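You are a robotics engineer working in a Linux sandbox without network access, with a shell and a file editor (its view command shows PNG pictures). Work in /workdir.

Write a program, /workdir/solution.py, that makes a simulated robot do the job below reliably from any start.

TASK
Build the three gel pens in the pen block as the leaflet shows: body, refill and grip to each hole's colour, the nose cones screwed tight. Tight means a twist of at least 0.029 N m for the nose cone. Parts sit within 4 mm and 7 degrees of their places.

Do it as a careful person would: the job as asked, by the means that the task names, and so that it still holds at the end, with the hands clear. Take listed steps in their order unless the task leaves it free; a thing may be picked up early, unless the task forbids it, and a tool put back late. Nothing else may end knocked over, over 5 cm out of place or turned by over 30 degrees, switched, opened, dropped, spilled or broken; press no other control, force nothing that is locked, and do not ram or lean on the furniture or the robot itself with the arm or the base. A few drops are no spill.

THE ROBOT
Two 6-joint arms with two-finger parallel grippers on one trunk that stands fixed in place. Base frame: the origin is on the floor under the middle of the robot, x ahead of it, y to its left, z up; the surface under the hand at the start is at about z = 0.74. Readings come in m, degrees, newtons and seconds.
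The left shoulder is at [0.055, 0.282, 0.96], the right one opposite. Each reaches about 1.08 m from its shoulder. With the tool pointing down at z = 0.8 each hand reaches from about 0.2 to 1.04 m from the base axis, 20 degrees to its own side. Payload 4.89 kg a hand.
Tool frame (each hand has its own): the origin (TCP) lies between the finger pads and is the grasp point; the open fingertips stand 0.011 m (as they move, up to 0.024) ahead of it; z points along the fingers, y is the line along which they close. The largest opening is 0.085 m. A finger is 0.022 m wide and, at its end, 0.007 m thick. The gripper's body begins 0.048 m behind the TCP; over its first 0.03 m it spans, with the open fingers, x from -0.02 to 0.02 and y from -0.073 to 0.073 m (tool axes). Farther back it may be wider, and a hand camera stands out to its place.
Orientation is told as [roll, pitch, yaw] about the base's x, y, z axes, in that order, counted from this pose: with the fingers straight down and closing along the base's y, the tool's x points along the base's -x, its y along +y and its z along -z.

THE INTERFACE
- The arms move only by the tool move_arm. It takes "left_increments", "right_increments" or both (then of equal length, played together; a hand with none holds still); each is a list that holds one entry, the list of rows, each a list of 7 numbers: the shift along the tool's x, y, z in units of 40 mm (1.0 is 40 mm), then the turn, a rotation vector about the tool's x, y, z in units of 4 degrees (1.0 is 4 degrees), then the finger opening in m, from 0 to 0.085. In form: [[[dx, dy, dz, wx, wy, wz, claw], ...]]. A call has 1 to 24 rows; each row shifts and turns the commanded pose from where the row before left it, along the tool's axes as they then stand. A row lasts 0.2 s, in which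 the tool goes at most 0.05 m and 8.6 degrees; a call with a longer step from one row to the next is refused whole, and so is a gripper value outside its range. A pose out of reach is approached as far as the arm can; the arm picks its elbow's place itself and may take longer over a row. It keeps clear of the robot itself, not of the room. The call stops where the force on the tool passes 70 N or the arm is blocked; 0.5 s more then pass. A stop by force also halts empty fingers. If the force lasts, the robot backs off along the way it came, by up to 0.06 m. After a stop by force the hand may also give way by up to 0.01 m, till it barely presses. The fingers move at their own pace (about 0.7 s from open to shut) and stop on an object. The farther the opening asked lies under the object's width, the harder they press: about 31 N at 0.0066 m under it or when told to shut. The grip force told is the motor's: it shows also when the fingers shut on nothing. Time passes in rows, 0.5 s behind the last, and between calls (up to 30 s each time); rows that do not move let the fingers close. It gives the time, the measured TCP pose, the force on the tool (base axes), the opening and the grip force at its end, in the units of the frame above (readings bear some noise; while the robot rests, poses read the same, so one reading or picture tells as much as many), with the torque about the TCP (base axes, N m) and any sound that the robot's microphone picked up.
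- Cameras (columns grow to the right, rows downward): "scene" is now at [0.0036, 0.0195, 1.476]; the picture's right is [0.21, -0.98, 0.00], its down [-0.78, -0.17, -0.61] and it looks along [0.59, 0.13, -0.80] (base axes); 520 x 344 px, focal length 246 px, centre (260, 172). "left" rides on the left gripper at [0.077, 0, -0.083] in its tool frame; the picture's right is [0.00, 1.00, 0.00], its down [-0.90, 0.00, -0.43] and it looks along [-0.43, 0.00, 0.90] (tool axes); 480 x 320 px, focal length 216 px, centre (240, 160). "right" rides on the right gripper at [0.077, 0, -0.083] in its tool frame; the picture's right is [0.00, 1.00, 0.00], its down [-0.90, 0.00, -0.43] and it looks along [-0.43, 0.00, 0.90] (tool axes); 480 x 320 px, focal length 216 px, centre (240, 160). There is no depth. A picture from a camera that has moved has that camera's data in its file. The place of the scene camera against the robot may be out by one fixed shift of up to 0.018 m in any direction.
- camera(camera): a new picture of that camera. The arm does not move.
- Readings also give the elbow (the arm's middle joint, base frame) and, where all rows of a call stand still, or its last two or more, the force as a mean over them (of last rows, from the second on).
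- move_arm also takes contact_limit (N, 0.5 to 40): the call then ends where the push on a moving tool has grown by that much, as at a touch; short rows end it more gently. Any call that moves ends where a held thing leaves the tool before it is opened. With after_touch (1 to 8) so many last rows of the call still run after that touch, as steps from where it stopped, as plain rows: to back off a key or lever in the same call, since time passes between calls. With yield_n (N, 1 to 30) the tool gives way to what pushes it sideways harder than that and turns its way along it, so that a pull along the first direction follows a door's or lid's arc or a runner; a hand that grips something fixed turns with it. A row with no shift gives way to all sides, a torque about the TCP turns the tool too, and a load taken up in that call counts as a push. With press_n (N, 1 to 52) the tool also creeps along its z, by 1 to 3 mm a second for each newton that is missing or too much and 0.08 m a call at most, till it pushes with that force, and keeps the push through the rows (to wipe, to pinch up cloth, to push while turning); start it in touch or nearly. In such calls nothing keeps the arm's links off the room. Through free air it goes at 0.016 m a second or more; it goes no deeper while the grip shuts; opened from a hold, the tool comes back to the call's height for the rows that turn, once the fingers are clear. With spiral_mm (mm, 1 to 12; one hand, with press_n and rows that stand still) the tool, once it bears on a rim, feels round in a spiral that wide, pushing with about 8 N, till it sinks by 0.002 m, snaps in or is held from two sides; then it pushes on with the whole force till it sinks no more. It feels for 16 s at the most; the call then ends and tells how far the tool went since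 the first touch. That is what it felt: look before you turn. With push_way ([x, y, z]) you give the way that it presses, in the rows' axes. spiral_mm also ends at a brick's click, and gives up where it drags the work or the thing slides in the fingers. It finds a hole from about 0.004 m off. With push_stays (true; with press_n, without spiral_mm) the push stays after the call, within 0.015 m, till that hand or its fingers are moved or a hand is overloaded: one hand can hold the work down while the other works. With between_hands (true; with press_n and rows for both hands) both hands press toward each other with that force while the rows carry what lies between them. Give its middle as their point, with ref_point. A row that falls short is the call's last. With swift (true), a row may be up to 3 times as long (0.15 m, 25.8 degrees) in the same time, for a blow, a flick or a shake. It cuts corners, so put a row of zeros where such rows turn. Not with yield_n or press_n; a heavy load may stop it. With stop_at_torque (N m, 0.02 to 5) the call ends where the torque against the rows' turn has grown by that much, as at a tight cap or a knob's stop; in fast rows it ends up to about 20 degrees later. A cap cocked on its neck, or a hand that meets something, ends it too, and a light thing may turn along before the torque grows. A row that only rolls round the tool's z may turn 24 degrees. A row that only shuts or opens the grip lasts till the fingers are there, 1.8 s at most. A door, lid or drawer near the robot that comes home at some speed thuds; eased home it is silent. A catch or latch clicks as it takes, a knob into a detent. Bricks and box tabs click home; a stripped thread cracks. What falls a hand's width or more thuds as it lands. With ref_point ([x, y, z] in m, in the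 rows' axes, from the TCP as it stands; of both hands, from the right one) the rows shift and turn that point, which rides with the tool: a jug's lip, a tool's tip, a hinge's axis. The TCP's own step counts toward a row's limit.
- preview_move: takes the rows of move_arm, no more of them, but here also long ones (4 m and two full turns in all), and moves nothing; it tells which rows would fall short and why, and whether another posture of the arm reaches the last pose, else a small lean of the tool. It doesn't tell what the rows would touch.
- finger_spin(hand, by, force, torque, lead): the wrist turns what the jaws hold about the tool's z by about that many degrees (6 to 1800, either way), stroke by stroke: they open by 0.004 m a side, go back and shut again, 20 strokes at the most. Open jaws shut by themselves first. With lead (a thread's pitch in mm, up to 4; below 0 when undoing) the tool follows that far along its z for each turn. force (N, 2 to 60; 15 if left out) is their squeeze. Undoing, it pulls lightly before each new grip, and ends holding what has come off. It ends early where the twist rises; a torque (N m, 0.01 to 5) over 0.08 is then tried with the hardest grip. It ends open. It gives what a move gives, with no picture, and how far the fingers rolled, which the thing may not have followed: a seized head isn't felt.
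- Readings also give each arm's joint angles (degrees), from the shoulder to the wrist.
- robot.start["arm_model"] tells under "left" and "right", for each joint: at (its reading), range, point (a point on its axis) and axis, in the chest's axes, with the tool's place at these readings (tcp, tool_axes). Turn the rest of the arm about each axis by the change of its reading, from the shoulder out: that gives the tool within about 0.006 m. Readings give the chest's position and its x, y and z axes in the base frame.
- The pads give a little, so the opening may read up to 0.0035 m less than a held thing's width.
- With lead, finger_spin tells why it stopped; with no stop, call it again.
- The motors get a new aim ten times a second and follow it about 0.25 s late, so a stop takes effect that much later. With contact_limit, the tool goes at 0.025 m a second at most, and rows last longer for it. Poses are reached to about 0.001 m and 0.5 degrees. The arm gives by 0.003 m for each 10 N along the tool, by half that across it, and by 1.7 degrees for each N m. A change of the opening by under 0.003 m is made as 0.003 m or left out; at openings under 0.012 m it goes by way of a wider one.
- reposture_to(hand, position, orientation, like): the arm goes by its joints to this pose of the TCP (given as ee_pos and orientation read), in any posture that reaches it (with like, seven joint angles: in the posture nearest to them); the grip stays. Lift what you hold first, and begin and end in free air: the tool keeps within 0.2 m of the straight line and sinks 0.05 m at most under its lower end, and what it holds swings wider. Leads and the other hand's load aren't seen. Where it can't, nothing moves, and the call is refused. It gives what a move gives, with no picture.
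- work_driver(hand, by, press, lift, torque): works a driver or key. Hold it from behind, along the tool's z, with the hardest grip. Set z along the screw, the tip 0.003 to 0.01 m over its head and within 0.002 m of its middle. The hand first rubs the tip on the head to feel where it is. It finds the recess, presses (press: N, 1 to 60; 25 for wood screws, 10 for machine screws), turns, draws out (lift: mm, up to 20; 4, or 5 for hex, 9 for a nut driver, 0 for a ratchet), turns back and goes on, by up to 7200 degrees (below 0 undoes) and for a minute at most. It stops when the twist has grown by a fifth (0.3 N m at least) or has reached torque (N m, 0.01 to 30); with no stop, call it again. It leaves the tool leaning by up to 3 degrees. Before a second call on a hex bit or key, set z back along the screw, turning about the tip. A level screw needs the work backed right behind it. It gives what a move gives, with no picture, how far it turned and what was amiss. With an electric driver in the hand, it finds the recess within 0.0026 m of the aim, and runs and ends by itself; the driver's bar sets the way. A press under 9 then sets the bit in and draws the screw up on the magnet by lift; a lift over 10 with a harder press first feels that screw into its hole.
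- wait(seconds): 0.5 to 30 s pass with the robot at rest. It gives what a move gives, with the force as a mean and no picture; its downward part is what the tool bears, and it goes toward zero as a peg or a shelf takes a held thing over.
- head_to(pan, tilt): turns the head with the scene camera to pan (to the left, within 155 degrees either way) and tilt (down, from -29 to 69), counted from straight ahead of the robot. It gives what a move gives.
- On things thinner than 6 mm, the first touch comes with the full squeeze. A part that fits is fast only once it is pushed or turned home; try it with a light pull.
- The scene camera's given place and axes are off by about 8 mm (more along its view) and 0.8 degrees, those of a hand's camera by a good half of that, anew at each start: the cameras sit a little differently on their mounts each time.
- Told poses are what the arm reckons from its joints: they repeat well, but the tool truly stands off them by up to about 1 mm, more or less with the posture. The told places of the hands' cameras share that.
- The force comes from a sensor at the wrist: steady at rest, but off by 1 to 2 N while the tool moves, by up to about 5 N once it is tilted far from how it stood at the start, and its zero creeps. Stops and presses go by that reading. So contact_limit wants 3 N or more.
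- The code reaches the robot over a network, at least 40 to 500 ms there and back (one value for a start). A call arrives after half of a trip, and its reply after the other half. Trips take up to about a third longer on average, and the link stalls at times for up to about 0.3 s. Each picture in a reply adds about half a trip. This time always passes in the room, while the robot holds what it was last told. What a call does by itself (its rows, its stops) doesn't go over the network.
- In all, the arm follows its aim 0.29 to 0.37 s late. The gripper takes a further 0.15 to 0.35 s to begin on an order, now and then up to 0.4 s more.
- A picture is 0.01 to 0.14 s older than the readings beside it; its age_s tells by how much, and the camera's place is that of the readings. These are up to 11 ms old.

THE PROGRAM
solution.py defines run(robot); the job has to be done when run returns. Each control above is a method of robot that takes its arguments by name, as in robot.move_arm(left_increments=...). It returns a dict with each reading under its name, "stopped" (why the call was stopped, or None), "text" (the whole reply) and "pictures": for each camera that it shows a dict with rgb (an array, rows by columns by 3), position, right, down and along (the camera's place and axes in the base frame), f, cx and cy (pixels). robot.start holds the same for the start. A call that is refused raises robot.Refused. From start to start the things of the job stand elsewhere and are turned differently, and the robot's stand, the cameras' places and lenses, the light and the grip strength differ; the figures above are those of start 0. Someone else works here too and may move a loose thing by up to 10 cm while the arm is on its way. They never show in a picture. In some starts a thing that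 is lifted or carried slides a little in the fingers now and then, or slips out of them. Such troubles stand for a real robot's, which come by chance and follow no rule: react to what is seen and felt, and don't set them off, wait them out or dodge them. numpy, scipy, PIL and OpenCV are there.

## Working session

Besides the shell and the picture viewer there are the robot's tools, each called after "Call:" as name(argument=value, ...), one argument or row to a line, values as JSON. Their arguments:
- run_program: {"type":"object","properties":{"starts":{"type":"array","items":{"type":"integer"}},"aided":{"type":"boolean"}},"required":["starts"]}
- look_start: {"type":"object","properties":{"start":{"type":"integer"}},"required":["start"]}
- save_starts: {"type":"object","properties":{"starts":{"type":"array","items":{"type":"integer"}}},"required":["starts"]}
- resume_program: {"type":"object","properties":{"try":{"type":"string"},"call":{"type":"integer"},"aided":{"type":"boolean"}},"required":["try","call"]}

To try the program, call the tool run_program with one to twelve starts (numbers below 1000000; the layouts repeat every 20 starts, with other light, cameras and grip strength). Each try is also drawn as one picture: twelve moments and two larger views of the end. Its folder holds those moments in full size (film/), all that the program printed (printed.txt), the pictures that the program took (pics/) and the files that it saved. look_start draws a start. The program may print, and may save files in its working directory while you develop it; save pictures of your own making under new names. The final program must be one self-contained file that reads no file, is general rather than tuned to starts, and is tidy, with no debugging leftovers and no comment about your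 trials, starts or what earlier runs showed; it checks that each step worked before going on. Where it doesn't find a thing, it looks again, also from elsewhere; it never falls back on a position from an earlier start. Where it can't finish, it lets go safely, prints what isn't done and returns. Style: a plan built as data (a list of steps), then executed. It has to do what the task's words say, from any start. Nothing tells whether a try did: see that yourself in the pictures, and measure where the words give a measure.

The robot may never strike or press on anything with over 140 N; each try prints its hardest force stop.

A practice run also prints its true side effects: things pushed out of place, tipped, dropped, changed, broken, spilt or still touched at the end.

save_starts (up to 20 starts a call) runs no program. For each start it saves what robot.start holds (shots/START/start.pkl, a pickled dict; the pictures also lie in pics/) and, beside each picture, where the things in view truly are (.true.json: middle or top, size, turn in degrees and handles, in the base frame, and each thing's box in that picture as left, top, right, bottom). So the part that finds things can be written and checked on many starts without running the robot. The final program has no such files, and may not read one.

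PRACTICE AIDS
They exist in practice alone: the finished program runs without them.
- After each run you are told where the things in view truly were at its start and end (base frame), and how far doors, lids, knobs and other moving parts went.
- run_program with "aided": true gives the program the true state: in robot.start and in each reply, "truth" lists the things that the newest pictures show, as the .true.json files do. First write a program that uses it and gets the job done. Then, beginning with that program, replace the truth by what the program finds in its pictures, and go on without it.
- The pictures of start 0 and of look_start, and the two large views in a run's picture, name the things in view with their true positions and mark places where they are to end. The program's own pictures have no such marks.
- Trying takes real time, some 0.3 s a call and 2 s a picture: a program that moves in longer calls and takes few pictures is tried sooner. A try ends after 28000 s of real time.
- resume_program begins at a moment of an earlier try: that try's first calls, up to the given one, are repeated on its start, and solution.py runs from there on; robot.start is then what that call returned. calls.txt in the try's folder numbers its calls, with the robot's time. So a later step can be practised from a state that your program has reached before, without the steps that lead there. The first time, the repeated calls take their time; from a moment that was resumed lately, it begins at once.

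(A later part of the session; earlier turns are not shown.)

```bash
cd /workdir; for r in 010 011 012 013 014 015; do echo "#### $r"; grep -v -E "^(left_|right_|chest|head pan|t:)" runs/${r}_start0/printed.txt | cut -c1-210 | head -34; done
```

```text
#### 010
  truth gel refill ([0.466, 0.054, 0.743], 65.0, 90) tcp [0.429  0.2188 0.9521] w 0.0847 0.0
asked 0.009
  truth pen grip ([0.559, -0.198, 0.747], -12.0, 88) tcp [ 0.5588 -0.2012  0.7666] w 0.0089 9.0
     0.0096 0.1 stopped in row 3 (right hand): the held thing left the tool; the commanded pose is now the measured one
     0.0096 0.0 None
     0.0096 0.0 None
     0.0096 0.0 None
  truth pen grip ([0.564, -0.193, 0.752], -88.0, 64) tcp [ 0.559  -0.2006  0.7861] w 0.0096 0.0
asked 0.006
  truth pen grip ([0.561, -0.193, 0.753], -102.0, 65) tcp [ 0.5591 -0.2012  0.7668] w 0.0085 9.0
     0.0085 8.8 None
     0.0085 8.7 None
     0.0085 8.5 None
     0.0085 8.9 None
  truth pen grip ([0.561, -0.193, 0.771], -101.0, 65) tcp [ 0.5588 -0.201   0.7855] w 0.0085 8.9
asked 0.0
  truth pen grip ([0.56, -0.193, 0.753], -100.0, 64) tcp [ 0.5588 -0.201   0.7661] w 0.0067 30.2
     0.0067 30.8 None
     0.0067 30.6 None
     0.0067 30.7 None
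     0.0067 30.6 None
  truth pen grip ([0.56, -0.193, 0.773], -100.0, 64) tcp [ 0.5585 -0.2016  0.7865] w 0.0067 30.6
asked 0.009
  truth pen grip ([0.561, -0.193, 0.752], -99.0, 64) tcp [ 0.5589 -0.2009  0.7671] w 0.0089 6.6
     0.0089 6.8 None
     0.0089 6.9 None
     0.0089 6.1 None
     0.0089 6.0 None
  truth pen grip ([0.561, -0.192, 0.771], -99.0, 64) tcp [ 0.559  -0.2003  0.7857] w 0.0089 6.0
asked 0.0
  truth pen grip ([0.561, -0.193, 0.752], -107.0, 62) tcp [ 0.5587 -0.2007  0.7666] w 0.0067 30.4
     0.0067 30.6 None
     0.0067 31.0 None
     0.0067 30.9 None
#### 011
  truth [([0.468, 0.111, 0.892], 150.0, 0), ([0.468, 0.111, 0.818], -37.0, 0)] tcp [0.4406 0.064  0.9119] [0.0, -58.1, 60.1] w 0.0281 [0.6, 0.9, -0.1] [-0.06, 0.05, -0.03]
  truth [([0.468, 0.111, 0.892], 150.0, 0), ([0.468, 0.111, 0.818], -37.0, 0)] tcp [0.4685 0.1109 0.9064] [0.0, 0.2, -0.3] w 0.0281 [-0.4, -0.1, 0.5] [0.0, -0.05, 0.0]
   TEXT fingers rolled: 300.0
   TEXT strokes: 4
191.1 None [('fingers rolled', 300.0), ('strokes', 4)]
  truth [([0.468, 0.111, 0.892], -150.0, 0), ([0.468, 0.111, 0.818], 53.0, 0)] tcp [0.4685 0.111  0.9069] [-0.4, 0.2, 60.0] w 0.0196 [-0.4, 0.3, 0.1] [-0.06, -0.05, 0.0]
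   TEXT fingers rolled: 300.0
   TEXT strokes: 3
211.3 None [('fingers rolled', 300.0), ('strokes', 3)]
  truth [([0.468, 0.112, 0.892], -91.0, 0), ([0.468, 0.112, 0.818], -127.0, 0)] tcp [0.4687 0.1121 0.907 ] [-0.3, -0.1, -59.9] w 0.0196 [0.0, 0.0, 0.0] [-0.02, -0.01, 0.0]
   TEXT fingers rolled: 300.0
   TEXT strokes: 3
239.5 None [('fingers rolled', 300.0), ('strokes', 3)]
  truth [([0.468, 0.112, 0.892], -32.0, 0), ([0.468, 0.112, 0.818], -10.0, 0)] tcp [0.4687 0.1119 0.9071] [-0.7, 0.4, 0.2] w 0.0196 [0.4, 0.1, -0.2] [-0.04, 0.05, 0.01]
   TEXT fingers rolled: 300.0
   TEXT strokes: 4
269.1 None [('fingers rolled', 300.0), ('strokes', 4)]
  truth [([0.468, 0.111, 0.891], 27.0, 0), ([0.468, 0.111, 0.818], 175.0, 0)] tcp [0.4684 0.1123 0.9073] [-0.4, 0.9, 60.3] w 0.0196 [-0.1, 0.5, 0.0] [-0.08, -0.05, 0.0]
   TEXT fingers rolled: 300.0
   TEXT strokes: 3
289.2 None [('fingers rolled', 300.0), ('strokes', 3)]
  truth [([0.468, 0.112, 0.891], 86.0, 0), ([0.468, 0.112, 0.818], -32.0, 0)] tcp [0.4682 0.113  0.9076] [-1.0, -0.5, -59.5] w 0.0196 [0.2, 0.5, -0.2] [-0.07, 0.01, 0.0]
   TEXT fingers rolled: 300.0
   TEXT strokes: 3
317.6 None [('fingers rolled', 300.0), ('strokes', 3)]
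  truth [([0.467, 0.112, 0.891], 146.0, 0), ([0.467, 0.112, 0.818], 73.0, 0)] tcp [0.4677 0.1131 0.9067] [-1.0, 0.7, 0.6] w 0.0196 [-0.2, 0.2, 0.1] [-0.04, -0.05, 0.0]
   TEXT fingers rolled: 300.0
   TEXT strokes: 4
347.1 None [('fingers rolled', 300.0), ('strokes', 4)]
  truth [([0.467, 0.111, 0.891], -154.0, 0), ([0.467, 0.111, 0.818], 153.0, 0)] tcp [0.4682 0.1143 0.9064] [-0.2, 1.6, 60.5] w 0.0196 [0.0, -0.1, -0.5] [0.01, -0.02, 0.0]
#### 012
  truth gel pen body ([0.468, 0.111, 0.818], -24.0, 0) tcp [0.4293 0.2188 0.9513] w 0.0847 0.0
gel refill (0, 0) at [ 0.1  0.2 -6.5] free [0.  0.3 0.3] w 0.0 body ([0.468, 0.111, 0.818], 0) part ([0.601, -0.059, 0.808], 0)
gel refill (0, 0.7) at [ 0.7  1.3 -6.5] free [-0.5 -0.1  0.3] w 0.0 body ([0.468, 0.111, 0.818], 0) part ([0.601, -0.059, 0.808], 0)
gel refill (0, 1.4) at [ 0.1  1.1 -5.8] free [0.  0.6 0. ] w 0.0 body ([0.468, 0.111, 0.818], 0) part ([0.601, -0.059, 0.808], 0)
gel refill (0, 2.1) at [-0.5  1.9 -7.2] free [-0.2 -0.1  0.4] w 0.0 body ([0.468, 0.111, 0.818], 0) part ([0.601, -0.059, 0.808], 0)
gel refill (0, 2.8) at [ 0.1  3.4 -6.9] free [-0.1  0.5  0.3] w 0.0 body ([0.468, 0.111, 0.818], 0) part ([0.601, -0.059, 0.808], 0)
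gel refill (0, 0) at [ 0.  -0.  -6.9] free [0.2 0.6 0.2] w 0.0 body ([0.468, 0.111, 0.818], 0) part ([0.601, -0.059, 0.808], 0)
gel refill (0, -0.7) at [ 0.  -0.4 -6.3] free [0.3 0.4 0.3] w 0.0 body ([0.468, 0.111, 0.818], 0) part ([0.601, -0.059, 0.808], 0)
gel refill (0, -1.4) at [ 0.  -1.4 -7.1] free [-0.3  0.   0.6] w 0.0 body ([0.468, 0.111, 0.818], 0) part ([0.601, -0.059, 0.808], 0)
gel refill (0, -2.1) at [-0.1 -2.1 -7.1] free [0.1 0.6 0. ] w 0.0 body ([0.468, 0.111, 0.818], 0) part ([0.601, -0.059, 0.808], 0)
gel refill (0, -2.8) at [-0.1 -2.5 -7.1] free [-0.1  0.   0.2] w 0.0 body ([0.468, 0.111, 0.818], 0) part ([0.601, -0.059, 0.808], 0)
gel refill (0, 0) at [-0.1 -0.5 -6.8] free [-0.6  0.2  0.2] w 0.0 body ([0.468, 0.111, 0.818], 0) part ([0.601, -0.059, 0.808], 0)
gel refill (1, 0) at [ 0.8 -0.2 -6.5] free [-0.3  0.   0.1] w 0.0 body ([0.468, 0.111, 0.818], 0) part ([0.601, -0.059, 0.808], 0)
gel refill (2, 0) at [ 2.2 -0.1 -6.8] free [-0.5  0.5  0.3] w 0.0 body ([0.468, 0.111, 0.818], 0) part ([0.601, -0.059, 0.808], 0)
gel refill (3, 0) at [ 2.5  0.2 -6.6] free [-0.3  0.1  0. ] w 0.0 body ([0.468, 0.111, 0.818], 0) part ([0.601, -0.059, 0.808], 0)
gel refill (0, 0) at [-0.3  0.4 -7.1] free [-0.3  0.3  0.7] w 0.0 body ([0.468, 0.111, 0.818], 0) part ([0.601, -0.059, 0.808], 0)
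gel refill (-1, 0) at [-0.6 -0.1 -7.3] free [0.2 0.3 0. ] w 0.0 body ([0.468, 0.111, 0.818], 0) part ([0.601, -0.059, 0.808], 0)
gel refill (-2, 0) at [-1.6  0.3 -7. ] free [-0.2  0.5  0.2] w 0.0 body ([0.468, 0.111, 0.818], 0) part ([0.601, -0.059, 0.808], 0)
gel refill (-3, 0) at [-3.7  0.9 -6.7] free [0.  0.1 0.2] w 0.0 body ([0.468, 0.111, 0.818], 0) part ([0.601, -0.059, 0.808], 0)
gel refill (0, 0) at [-0.2  0.3 -6.5] free [-0.1  0.2  0. ] w 0.0 body ([0.468, 0.111, 0.818], 0) part ([0.601, -0.059, 0.808], 0)
None
  truth gel refill ([0.601, -0.059, 0.808], 94.0, 0) tcp [0.4293 0.2188 0.9513] w 0.0847 0.0
  truth pen grip ([0.574, -0.059, 0.764], 89.0, 0) tcp [ 0.575  -0.0588  0.7893] w 0.0085 10.2
  truth pen grip ([0.574, -0.058, 0.935], 89.0, 0) tcp [ 0.5742 -0.0588  0.9602] w 0.0085 10.4
pen grip (0, 0) at [0.2 0.1 0.7] STOP [0.  0.2 0.9] w 0.0085 body ([0.468, 0.111, 0.818], 0) part ([0.468, 0.112, 0.899], 1)
pen grip (0, 0.7) at [0.2 1.1 1.2] STOP [0.3 0.6 1. ] w 0.0085 body ([0.468, 0.111, 0.818], 0) part ([0.468, 0.113, 0.898], 0)
pen grip (0, 1.4) at [0.3 1.2 0.8] STOP [-0.1  0.   1. ] w 0.0085 body ([0.468, 0.112, 0.818], 0) part ([0.468, 0.113, 0.898], 0)
pen grip (0, 2.1) at [0.1 2.  0.6] STOP [-0.1 -0.1  1.1] w 0.0085 body ([0.468, 0.112, 0.818], 0) part ([0.468, 0.114, 0.898], 1)
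pen grip (0, 2.8) at [0.  3.4 0.9] STOP [0.3 0.4 1.1] w 0.0085 body ([0.468, 0.112, 0.818], 0) part ([0.468, 0.115, 0.899], 0)
pen grip (0, 0) at [-0.2  0.3  0.8] STOP [ 0.3 -0.1  1.2] w 0.0085 body ([0.468, 0.112, 0.818], 0) part ([0.468, 0.112, 0.898], 0)
pen grip (0, -0.7) at [ 0.3 -1.1  0.7] STOP [0.2 0.1 1.1] w 0.0085 body ([0.468, 0.112, 0.818], 0) part ([0.468, 0.11, 0.898], 0)
pen grip (0, -1.4) at [ 0.1 -1.1  0.6] STOP [0.2 0.  1.1] w 0.0085 body ([0.468, 0.112, 0.818], 0) part ([0.468, 0.11, 0.898], 0)
pen grip (0, -2.1) at [-0.1 -1.5  0.9] STOP [0.  0.2 0.3] w 0.0085 body ([0.468, 0.112, 0.818], 0) part ([0.468, 0.11, 0.899], 1)
pen grip (0, -2.8) at [ 0.  -2.5  0.7] STOP [0.  0.3 0.4] w 0.0085 body ([0.468, 0.112, 0.818], 0) part ([0.468, 0.109, 0.898], 0)
#### 013
hold 0.0115 [ 2.7 -2.   2. ]
  truth gel pen body ([0.467, 0.112, 0.818], -24.0, 0) tcp [0.4615 0.1167 0.8291] w 0.0115 31.0
  truth gel refill ([0.605, -0.103, 0.809], 94.0, 0) tcp [ 0.6048 -0.1037  0.8298] w 0.0056 29.1
  truth gel refill ([0.605, -0.103, 0.819], 94.0, 0) tcp [ 0.6046 -0.1035  0.8402] w 0.0056 28.0
  truth gel refill ([0.605, -0.104, 0.838], 94.0, 0) tcp [ 0.6046 -0.1043  0.8596] w 0.0056 28.3
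  truth gel refill ([0.606, -0.104, 0.878], 94.0, 0) tcp [ 0.6053 -0.1042  0.8994] w 0.0056 28.9
  truth gel refill ([0.605, -0.104, 0.958], 94.0, 0) tcp [ 0.6053 -0.1041  0.9795] w 0.0056 28.1
  truth gel refill ([0.468, 0.111, 0.959], 95.0, 0) tcp [0.4689 0.1106 0.9797] w 0.0056 28.4
gel refill (0, 2) touch [-0.2  1.5 -0.5] True
   TEXT the right tool went since the first touch: [0.0003, -0.0031, 0.0001]
   TEXT stopped in row 2 (right hand): it sank and bears again, or is held from two sides; the commanded pose is now the measured one
   after [  0.1  -1.5 -51.6] dt 16.7 [-0.7  0.1  0.3] w 0.0056 [4.1, -2.2, 2.9] stopped in row 2 (right hand): it sank and bears again, or is held from two sides; the commanded pose is now the measured one
  truth gel refill ([0.468, 0.11, 0.888], 95.0, 1) tcp [0.4685 0.1095 0.9094] w 0.0056 28.7
  truth gel pen body ([0.467, 0.111, 0.818], -24.0, 1) tcp [0.4615 0.1167 0.8291] w 0.0115 31.0
gel refill (2, 0) touch [ 2.2 -0.   0.4] True
   TEXT the right tool went since the first touch: [-0.0019, -0.0004, -0.0522]
   after [  0.5  -0.4 -51.9] dt 10.6 [-1.1  0.3  4. ] w 0.0056 [3.9, -1.4, 2.3] None
  truth gel refill ([0.468, 0.111, 0.888], 96.0, 1) tcp [0.4689 0.1106 0.9091] w 0.0056 28.9
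  truth gel pen body ([0.467, 0.111, 0.818], -24.0, 1) tcp [0.4615 0.1167 0.8291] w 0.0115 31.0
gel refill (0, 0) touch [-0.3 -0.2 -4.5] False
  truth gel refill ([0.468, 0.111, 0.935], 96.0, 0) tcp [0.4681 0.1108 0.9565] w 0.0056 28.7
  truth gel pen body ([0.467, 0.111, 0.818], -24.0, 1) tcp [0.4615 0.1167 0.8291] w 0.0115 31.0
  truth gel refill ([0.468, 0.111, 0.947], 96.0, 0) tcp [0.4682 0.1106 0.9684] w 0.0056 28.7
None
  truth gel refill ([0.467, 0.111, 0.844], 124.0, 1) tcp [0.4682 0.1103 0.9708] w 0.0248 0.1
  truth pen grip ([0.575, -0.059, 0.764], 90.0, 1) tcp [ 0.5746 -0.0591  0.7894] w 0.0089 9.3
  truth pen grip ([0.575, -0.059, 0.935], 90.0, 1) tcp [ 0.5739 -0.0594  0.9602] w 0.0089 9.9
pen grip (0, 2) touch [-0.2  2.2  0.3] True
   TEXT the right tool went since the first touch: [-0.0011, -0.0037, -0.0344]
   TEXT stopped in row 2 (right hand): it sank and bears again, or is held from two sides; the commanded pose is now the measured one
   after [ -1.2  -1.2 -34.3] dt 14.4 [-0.3 -0.7  1.8] w 0.0133 [3.5, -2.3, 1.8] stopped in row 2 (right hand): it sank and bears again, or is held from two sides; the commanded pose is now the measured one
  truth pen grip ([0.468, 0.111, 0.864], 90.0, 1) tcp [0.4672 0.1098 0.8892] w 0.0133 30.7
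  truth gel pen body ([0.468, 0.111, 0.818], -24.0, 1) tcp [0.4615 0.1167 0.8291] w 0.0115 31.0
pen grip (2, 0) touch [ 2.3 -0.3  0.3] True
#### 014
pen grip (0, 1) touch [0.6 0.2 0.1] True
   TEXT the right tool went since the first touch: [-0.0011, -0.0002, -0.0342]
   TEXT stopped in row 2 (right hand): it sank and bears again, or is held from two sides; the commanded pose is now the measured one
   after [ -0.4   0.3 -34.2] dt 13.2 [0.  0.3 1.2] w 0.0133 [3.2, -2.3, 2.2]
  truth pen grip ([0.468, 0.111, 0.864], 89.0, 2) tcp [0.468  0.1113 0.8893] w 0.0133 30.8
  truth gel pen body ([0.468, 0.112, 0.818], -22.0, 1) tcp [0.4622 0.1161 0.8288] w 0.0115 31.1
  truth pen grip ([0.468, 0.111, 0.864], 89.0, 1) tcp [0.4677 0.1109 0.9693] w 0.0281 0.0
  truth nose cone ([0.526, -0.036, 0.756], 126.0, 102) tcp [ 0.5277 -0.0352  0.7763] w 0.0129 31.4
  truth nose cone ([0.526, -0.036, 0.935], 126.0, 102) tcp [ 0.5279 -0.0355  0.955 ] w 0.0129 30.8
  truth nose cone ([0.468, 0.11, 0.92], -173.0, 2) tcp [0.4698 0.0904 0.9188] w 0.0129 30.6
nose cone (0, 2) touch [0.3 2.1 1.9] True
   TEXT the right tool went since the first touch: [-0.0011, -0.0007, -0.0043]
   TEXT stopped in row 2 (right hand): it sank and bears again, or is held from two sides; the commanded pose is now the measured one
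   after [-1.7  1.  -2.8] dt 13.7 [-0.6  0.2 -0.9] w 0.0129 [2.8, -3.0, 1.6]
  truth nose cone ([0.467, 0.111, 0.892], -171.0, 0) tcp [0.4691 0.0914 0.8911] w 0.0129 30.9
  truth gel pen body ([0.467, 0.112, 0.818], -22.0, 0) tcp [0.4622 0.1161 0.8288] w 0.0115 31.1
  truth nose cone ([0.467, 0.111, 0.903], -172.0, 0) tcp [0.4689 0.0913 0.902 ] w 0.0129 31.0
nose cone (2, 0) touch [-0.4  0.7  5.3] True
   TEXT the right tool went since the first touch: [-0.0001, -0.0017, -0.0031]
   TEXT stopped in row 2 (right hand): it sank and bears again, or is held from two sides; the commanded pose is now the measured one
   after [-0.7 -0.7 -2.9] dt 8.3 [ 0.   0.5 -0.8] w 0.0129 [3.3, -3.0, 3.0]
  truth nose cone ([0.467, 0.109, 0.892], -171.0, 1) tcp [0.4699 0.0896 0.8908] w 0.0129 30.4
  truth gel pen body ([0.467, 0.111, 0.818], -22.0, 1) tcp [0.4622 0.1161 0.8288] w 0.0115 31.1
  truth nose cone ([0.468, 0.109, 0.903], -172.0, 0) tcp [0.4696 0.0898 0.902 ] w 0.0129 30.8
nose cone (-1, -1) touch [-0.7 -0.8 -2.9] True
   TEXT the right tool went since the first touch: [-0.0003, 0.0022, 0.0001]
   TEXT stopped in row 2 (right hand): it sank and bears again, or is held from two sides; the commanded pose is now the measured one
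   after [-0.4  1.7 -2.8] dt 11.3 [-0.8 -1.1 -0.5] w 0.0129 [3.5, -1.4, 1.6]
  truth nose cone ([0.468, 0.111, 0.892], -173.0, 1) tcp [0.4693 0.092  0.8914] w 0.0129 31.2
  truth gel pen body ([0.468, 0.111, 0.818], -21.0, 0) tcp [0.4622 0.1161 0.8288] w 0.0115 31.1
  truth nose cone ([0.468, 0.112, 0.892], -173.0, 0) tcp [0.4715 0.0582 0.9125] w 0.0281 0.0
  truth nose cone ([0.468, 0.111, 0.892], -173.0, 0) tcp [0.4684 0.1118 0.9062] w 0.0281 0.0
#### 015
 [([0.468, 0.111, 0.892], -173.0, 0), ([0.468, 0.112, 0.818], -21.0, 0)] tcp [0.4684 0.1119 0.9061] [0.1, 0.1, 0.1] w 0.0281 [-0.2, 0.0, 0.3] [0.0, -0.06, 0.0] [0.27, 0.35, -0.05]
   TEXT fingers rolled: 240.0
   TEXT strokes: 3
308.1 [([0.468, 0.111, 0.892], -57.0, 0), ([0.468, 0.112, 0.818], -21.0, 0)] tcp [0.4681 0.1107 0.9064] [0.0, -0.2, -59.7] w 0.0196 [0.4, 0.3, -0.1] [-0.06, 0.03, 0.0] [0.23, 0.3, -0.04]
   TEXT fingers rolled: 240.0
   TEXT strokes: 3
336.0 [([0.468, 0.111, 0.891], 63.0, 0), ([0.468, 0.112, 0.818], -21.0, 0)] tcp [0.4678 0.1111 0.9066] [-0.3, -0.1, 60.5] w 0.0196 [0.3, 0.2, -0.8] [-0.04, 0.03, 0.02] [0.26, 0.32, -0.05]
   TEXT fingers rolled: 240.0
   TEXT strokes: 3
355.3 [([0.468, 0.111, 0.89], -178.0, 0), ([0.468, 0.112, 0.818], -21.0, 0)] tcp [0.4681 0.1111 0.9064] [-0.5, 0.0, 0.3] w 0.0196 [0.3, 0.3, -0.2] [-0.05, 0.03, 0.0] [0.28, 0.34, -0.01]
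   TEXT fingers rolled: 240.0
   TEXT strokes: 3
375.1 [([0.468, 0.111, 0.89], -59.0, 0), ([0.468, 0.112, 0.818], -21.0, 0)] tcp [0.4679 0.1108 0.9062] [-0.3, -0.5, -59.7] w 0.0196 [0.1, -0.5, -0.2] [0.05, 0.01, 0.0] [0.31, 0.32, 0.03]
   TEXT fingers rolled: 121.0
   TEXT strokes: 3
   TEXT stopped: the twist at the wrist rose to the torque asked for
400.1 [([0.468, 0.111, 0.889], 168.0, 0), ([0.468, 0.112, 0.818], -21.0, 0)] tcp [0.4676 0.1111 0.9064] [-0.6, 0.4, 47.2] w 0.02 [-0.4, -0.3, -0.2] [0.03, -0.06, 0.01] [0.25, 0.26, 0.0]
gripped [([0.468, 0.111, 0.889], 169.0, 0), ([0.468, 0.112, 0.818], -21.0, 0)] tcp [0.4679 0.1111 0.9066] [0.0, -0.2, 59.9] w 0.0118 [0.1, -0.2, -0.1] [0.03, 0.03, 0.01] [0.29, 0.25, 0.04]
0 [([0.468, 0.111, 0.889], 166.0, 0), ([0.468, 0.112, 0.818], -21.0, 0)] tcp [0.4679 0.1111 0.9066] [0.0, -0.2, 57.2] w 0.0118 [-0.1, 0.2, -0.5] [-0.05, -0.01, 0.04] [0.32, 0.31, -0.01]
1 [([0.468, 0.111, 0.889], 163.0, 0), ([0.468, 0.112, 0.818], -21.0, 0)] tcp [0.4679 0.1111 0.9066] [0.0, -0.2, 54.2] w 0.0118 [-0.4, 0.3, -0.2] [-0.03, -0.06, 0.04] [0.27, 0.25, -0.01]
2 [([0.468, 0.111, 0.889], 160.0, 0), ([0.468, 0.112, 0.818], -21.0, 0)] tcp [0.4679 0.111  0.9066] [0.0, -0.2, 51.0] w 0.0118 [-0.2, 0.2, -0.1] [-0.01, -0.06, 0.03] [0.29, 0.25, 0.01]
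3 [([0.468, 0.111, 0.889], 157.0, 0), ([0.468, 0.112, 0.818], -21.0, 0)] tcp [0.4679 0.111  0.9066] [0.0, -0.1, 48.0] w 0.0118 [0.2, 0.1, -0.1] [-0.01, 0.01, 0.03] [0.29, 0.26, 0.0]
4 [([0.468, 0.111, 0.889], 154.0, 0), ([0.468, 0.112, 0.818], -21.0, 0)] tcp [0.4679 0.111  0.9066] [0.0, -0.1, 45.0] w 0.0118 [0.3, 0.4, -0.1] [-0.06, 0.02, 0.03] [0.31, 0.27, 0.03]
5 [([0.468, 0.111, 0.889], 151.0, 0), ([0.468, 0.112, 0.818], -21.0, 0)] tcp [0.4679 0.111  0.9066] [0.0, -0.1, 42.1] w 0.0118 [-0.2, -0.2, -0.4] [0.02, -0.04, 0.03] [0.27, 0.25, -0.02]
6 [([0.468, 0.111, 0.889], 148.0, 0), ([0.468, 0.112, 0.818], -21.0, 0)] tcp [0.4679 0.111  0.9066] [0.0, -0.1, 39.1] w 0.0118 [0.0, 0.5, 0.1] [-0.06, -0.02, 0.05] [0.32, 0.31, -0.01]
7 [([0.468, 0.111, 0.889], 145.0, 0), ([0.468, 0.112, 0.818], -21.0, 0)] tcp [0.4679 0.111  0.9066] [0.0, -0.1, 36.0] w 0.0118 [-0.1, 0.5, -0.1] [-0.06, -0.07, 0.05] [0.31, 0.28, 0.0]
8 [([0.468, 0.111, 0.889], 142.0, 0), ([0.468, 0.112, 0.818], -21.0, 0)] tcp [0.4679 0.111  0.9066] [0.0, -0.1, 33.0] w 0.0118 [0.4, -0.2, 0.0] [0.0, 0.03, 0.06] [0.3, 0.3, -0.03]
9 [([0.468, 0.111, 0.889], 139.0, 0), ([0.468, 0.112, 0.818], -21.0, 0)] tcp [0.4679 0.1109 0.9066] [0.1, -0.1, 30.0] w 0.0118 [0.3, 0.4, -0.2] [-0.04, 0.0, 0.06] [0.3, 0.28, -0.02]
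10 [([0.468, 0.111, 0.889], 136.0, 0), ([0.468, 0.112, 0.818], -21.0, 0)] tcp [0.4679 0.1109 0.9066] [0.1, -0.1, 27.2] w 0.0118 [0.3, 0.7, -0.7] [-0.06, -0.02, 0.07] [0.29, 0.29, -0.08]
11 [([0.468, 0.111, 0.889], 133.0, 0), ([0.468, 0.112, 0.818], -22.0, 0)] tcp [0.4679 0.1109 0.9066] [0.1, -0.1, 24.2] w 0.0126 [0.4, 0.1, -0.4] [0.0, 0.03, 0.05] [0.3, 0.27, -0.05]
12 [([0.468, 0.111, 0.889], 131.0, 0), ([0.468, 0.112, 0.818], -22.0, 0)] tcp [0.4679 0.1109 0.9066] [0.1, -0.1, 21.2] w 0.0126 [-0.1, 0.6, -0.5] [-0.08, -0.04, 0.07] [0.3, 0.28, -0.04]
13 [([0.468, 0.111, 0.889], 128.0, 0), ([0.468, 0.112, 0.818], -22.0, 0)] tcp [0.4679 0.1109 0.9065] [0.1, -0.1, 18.2] w 0.0126 [0.2, 0.2, -0.8] [-0.01, 0.0, 0.07] [0.31, 0.31, -0.03]
```

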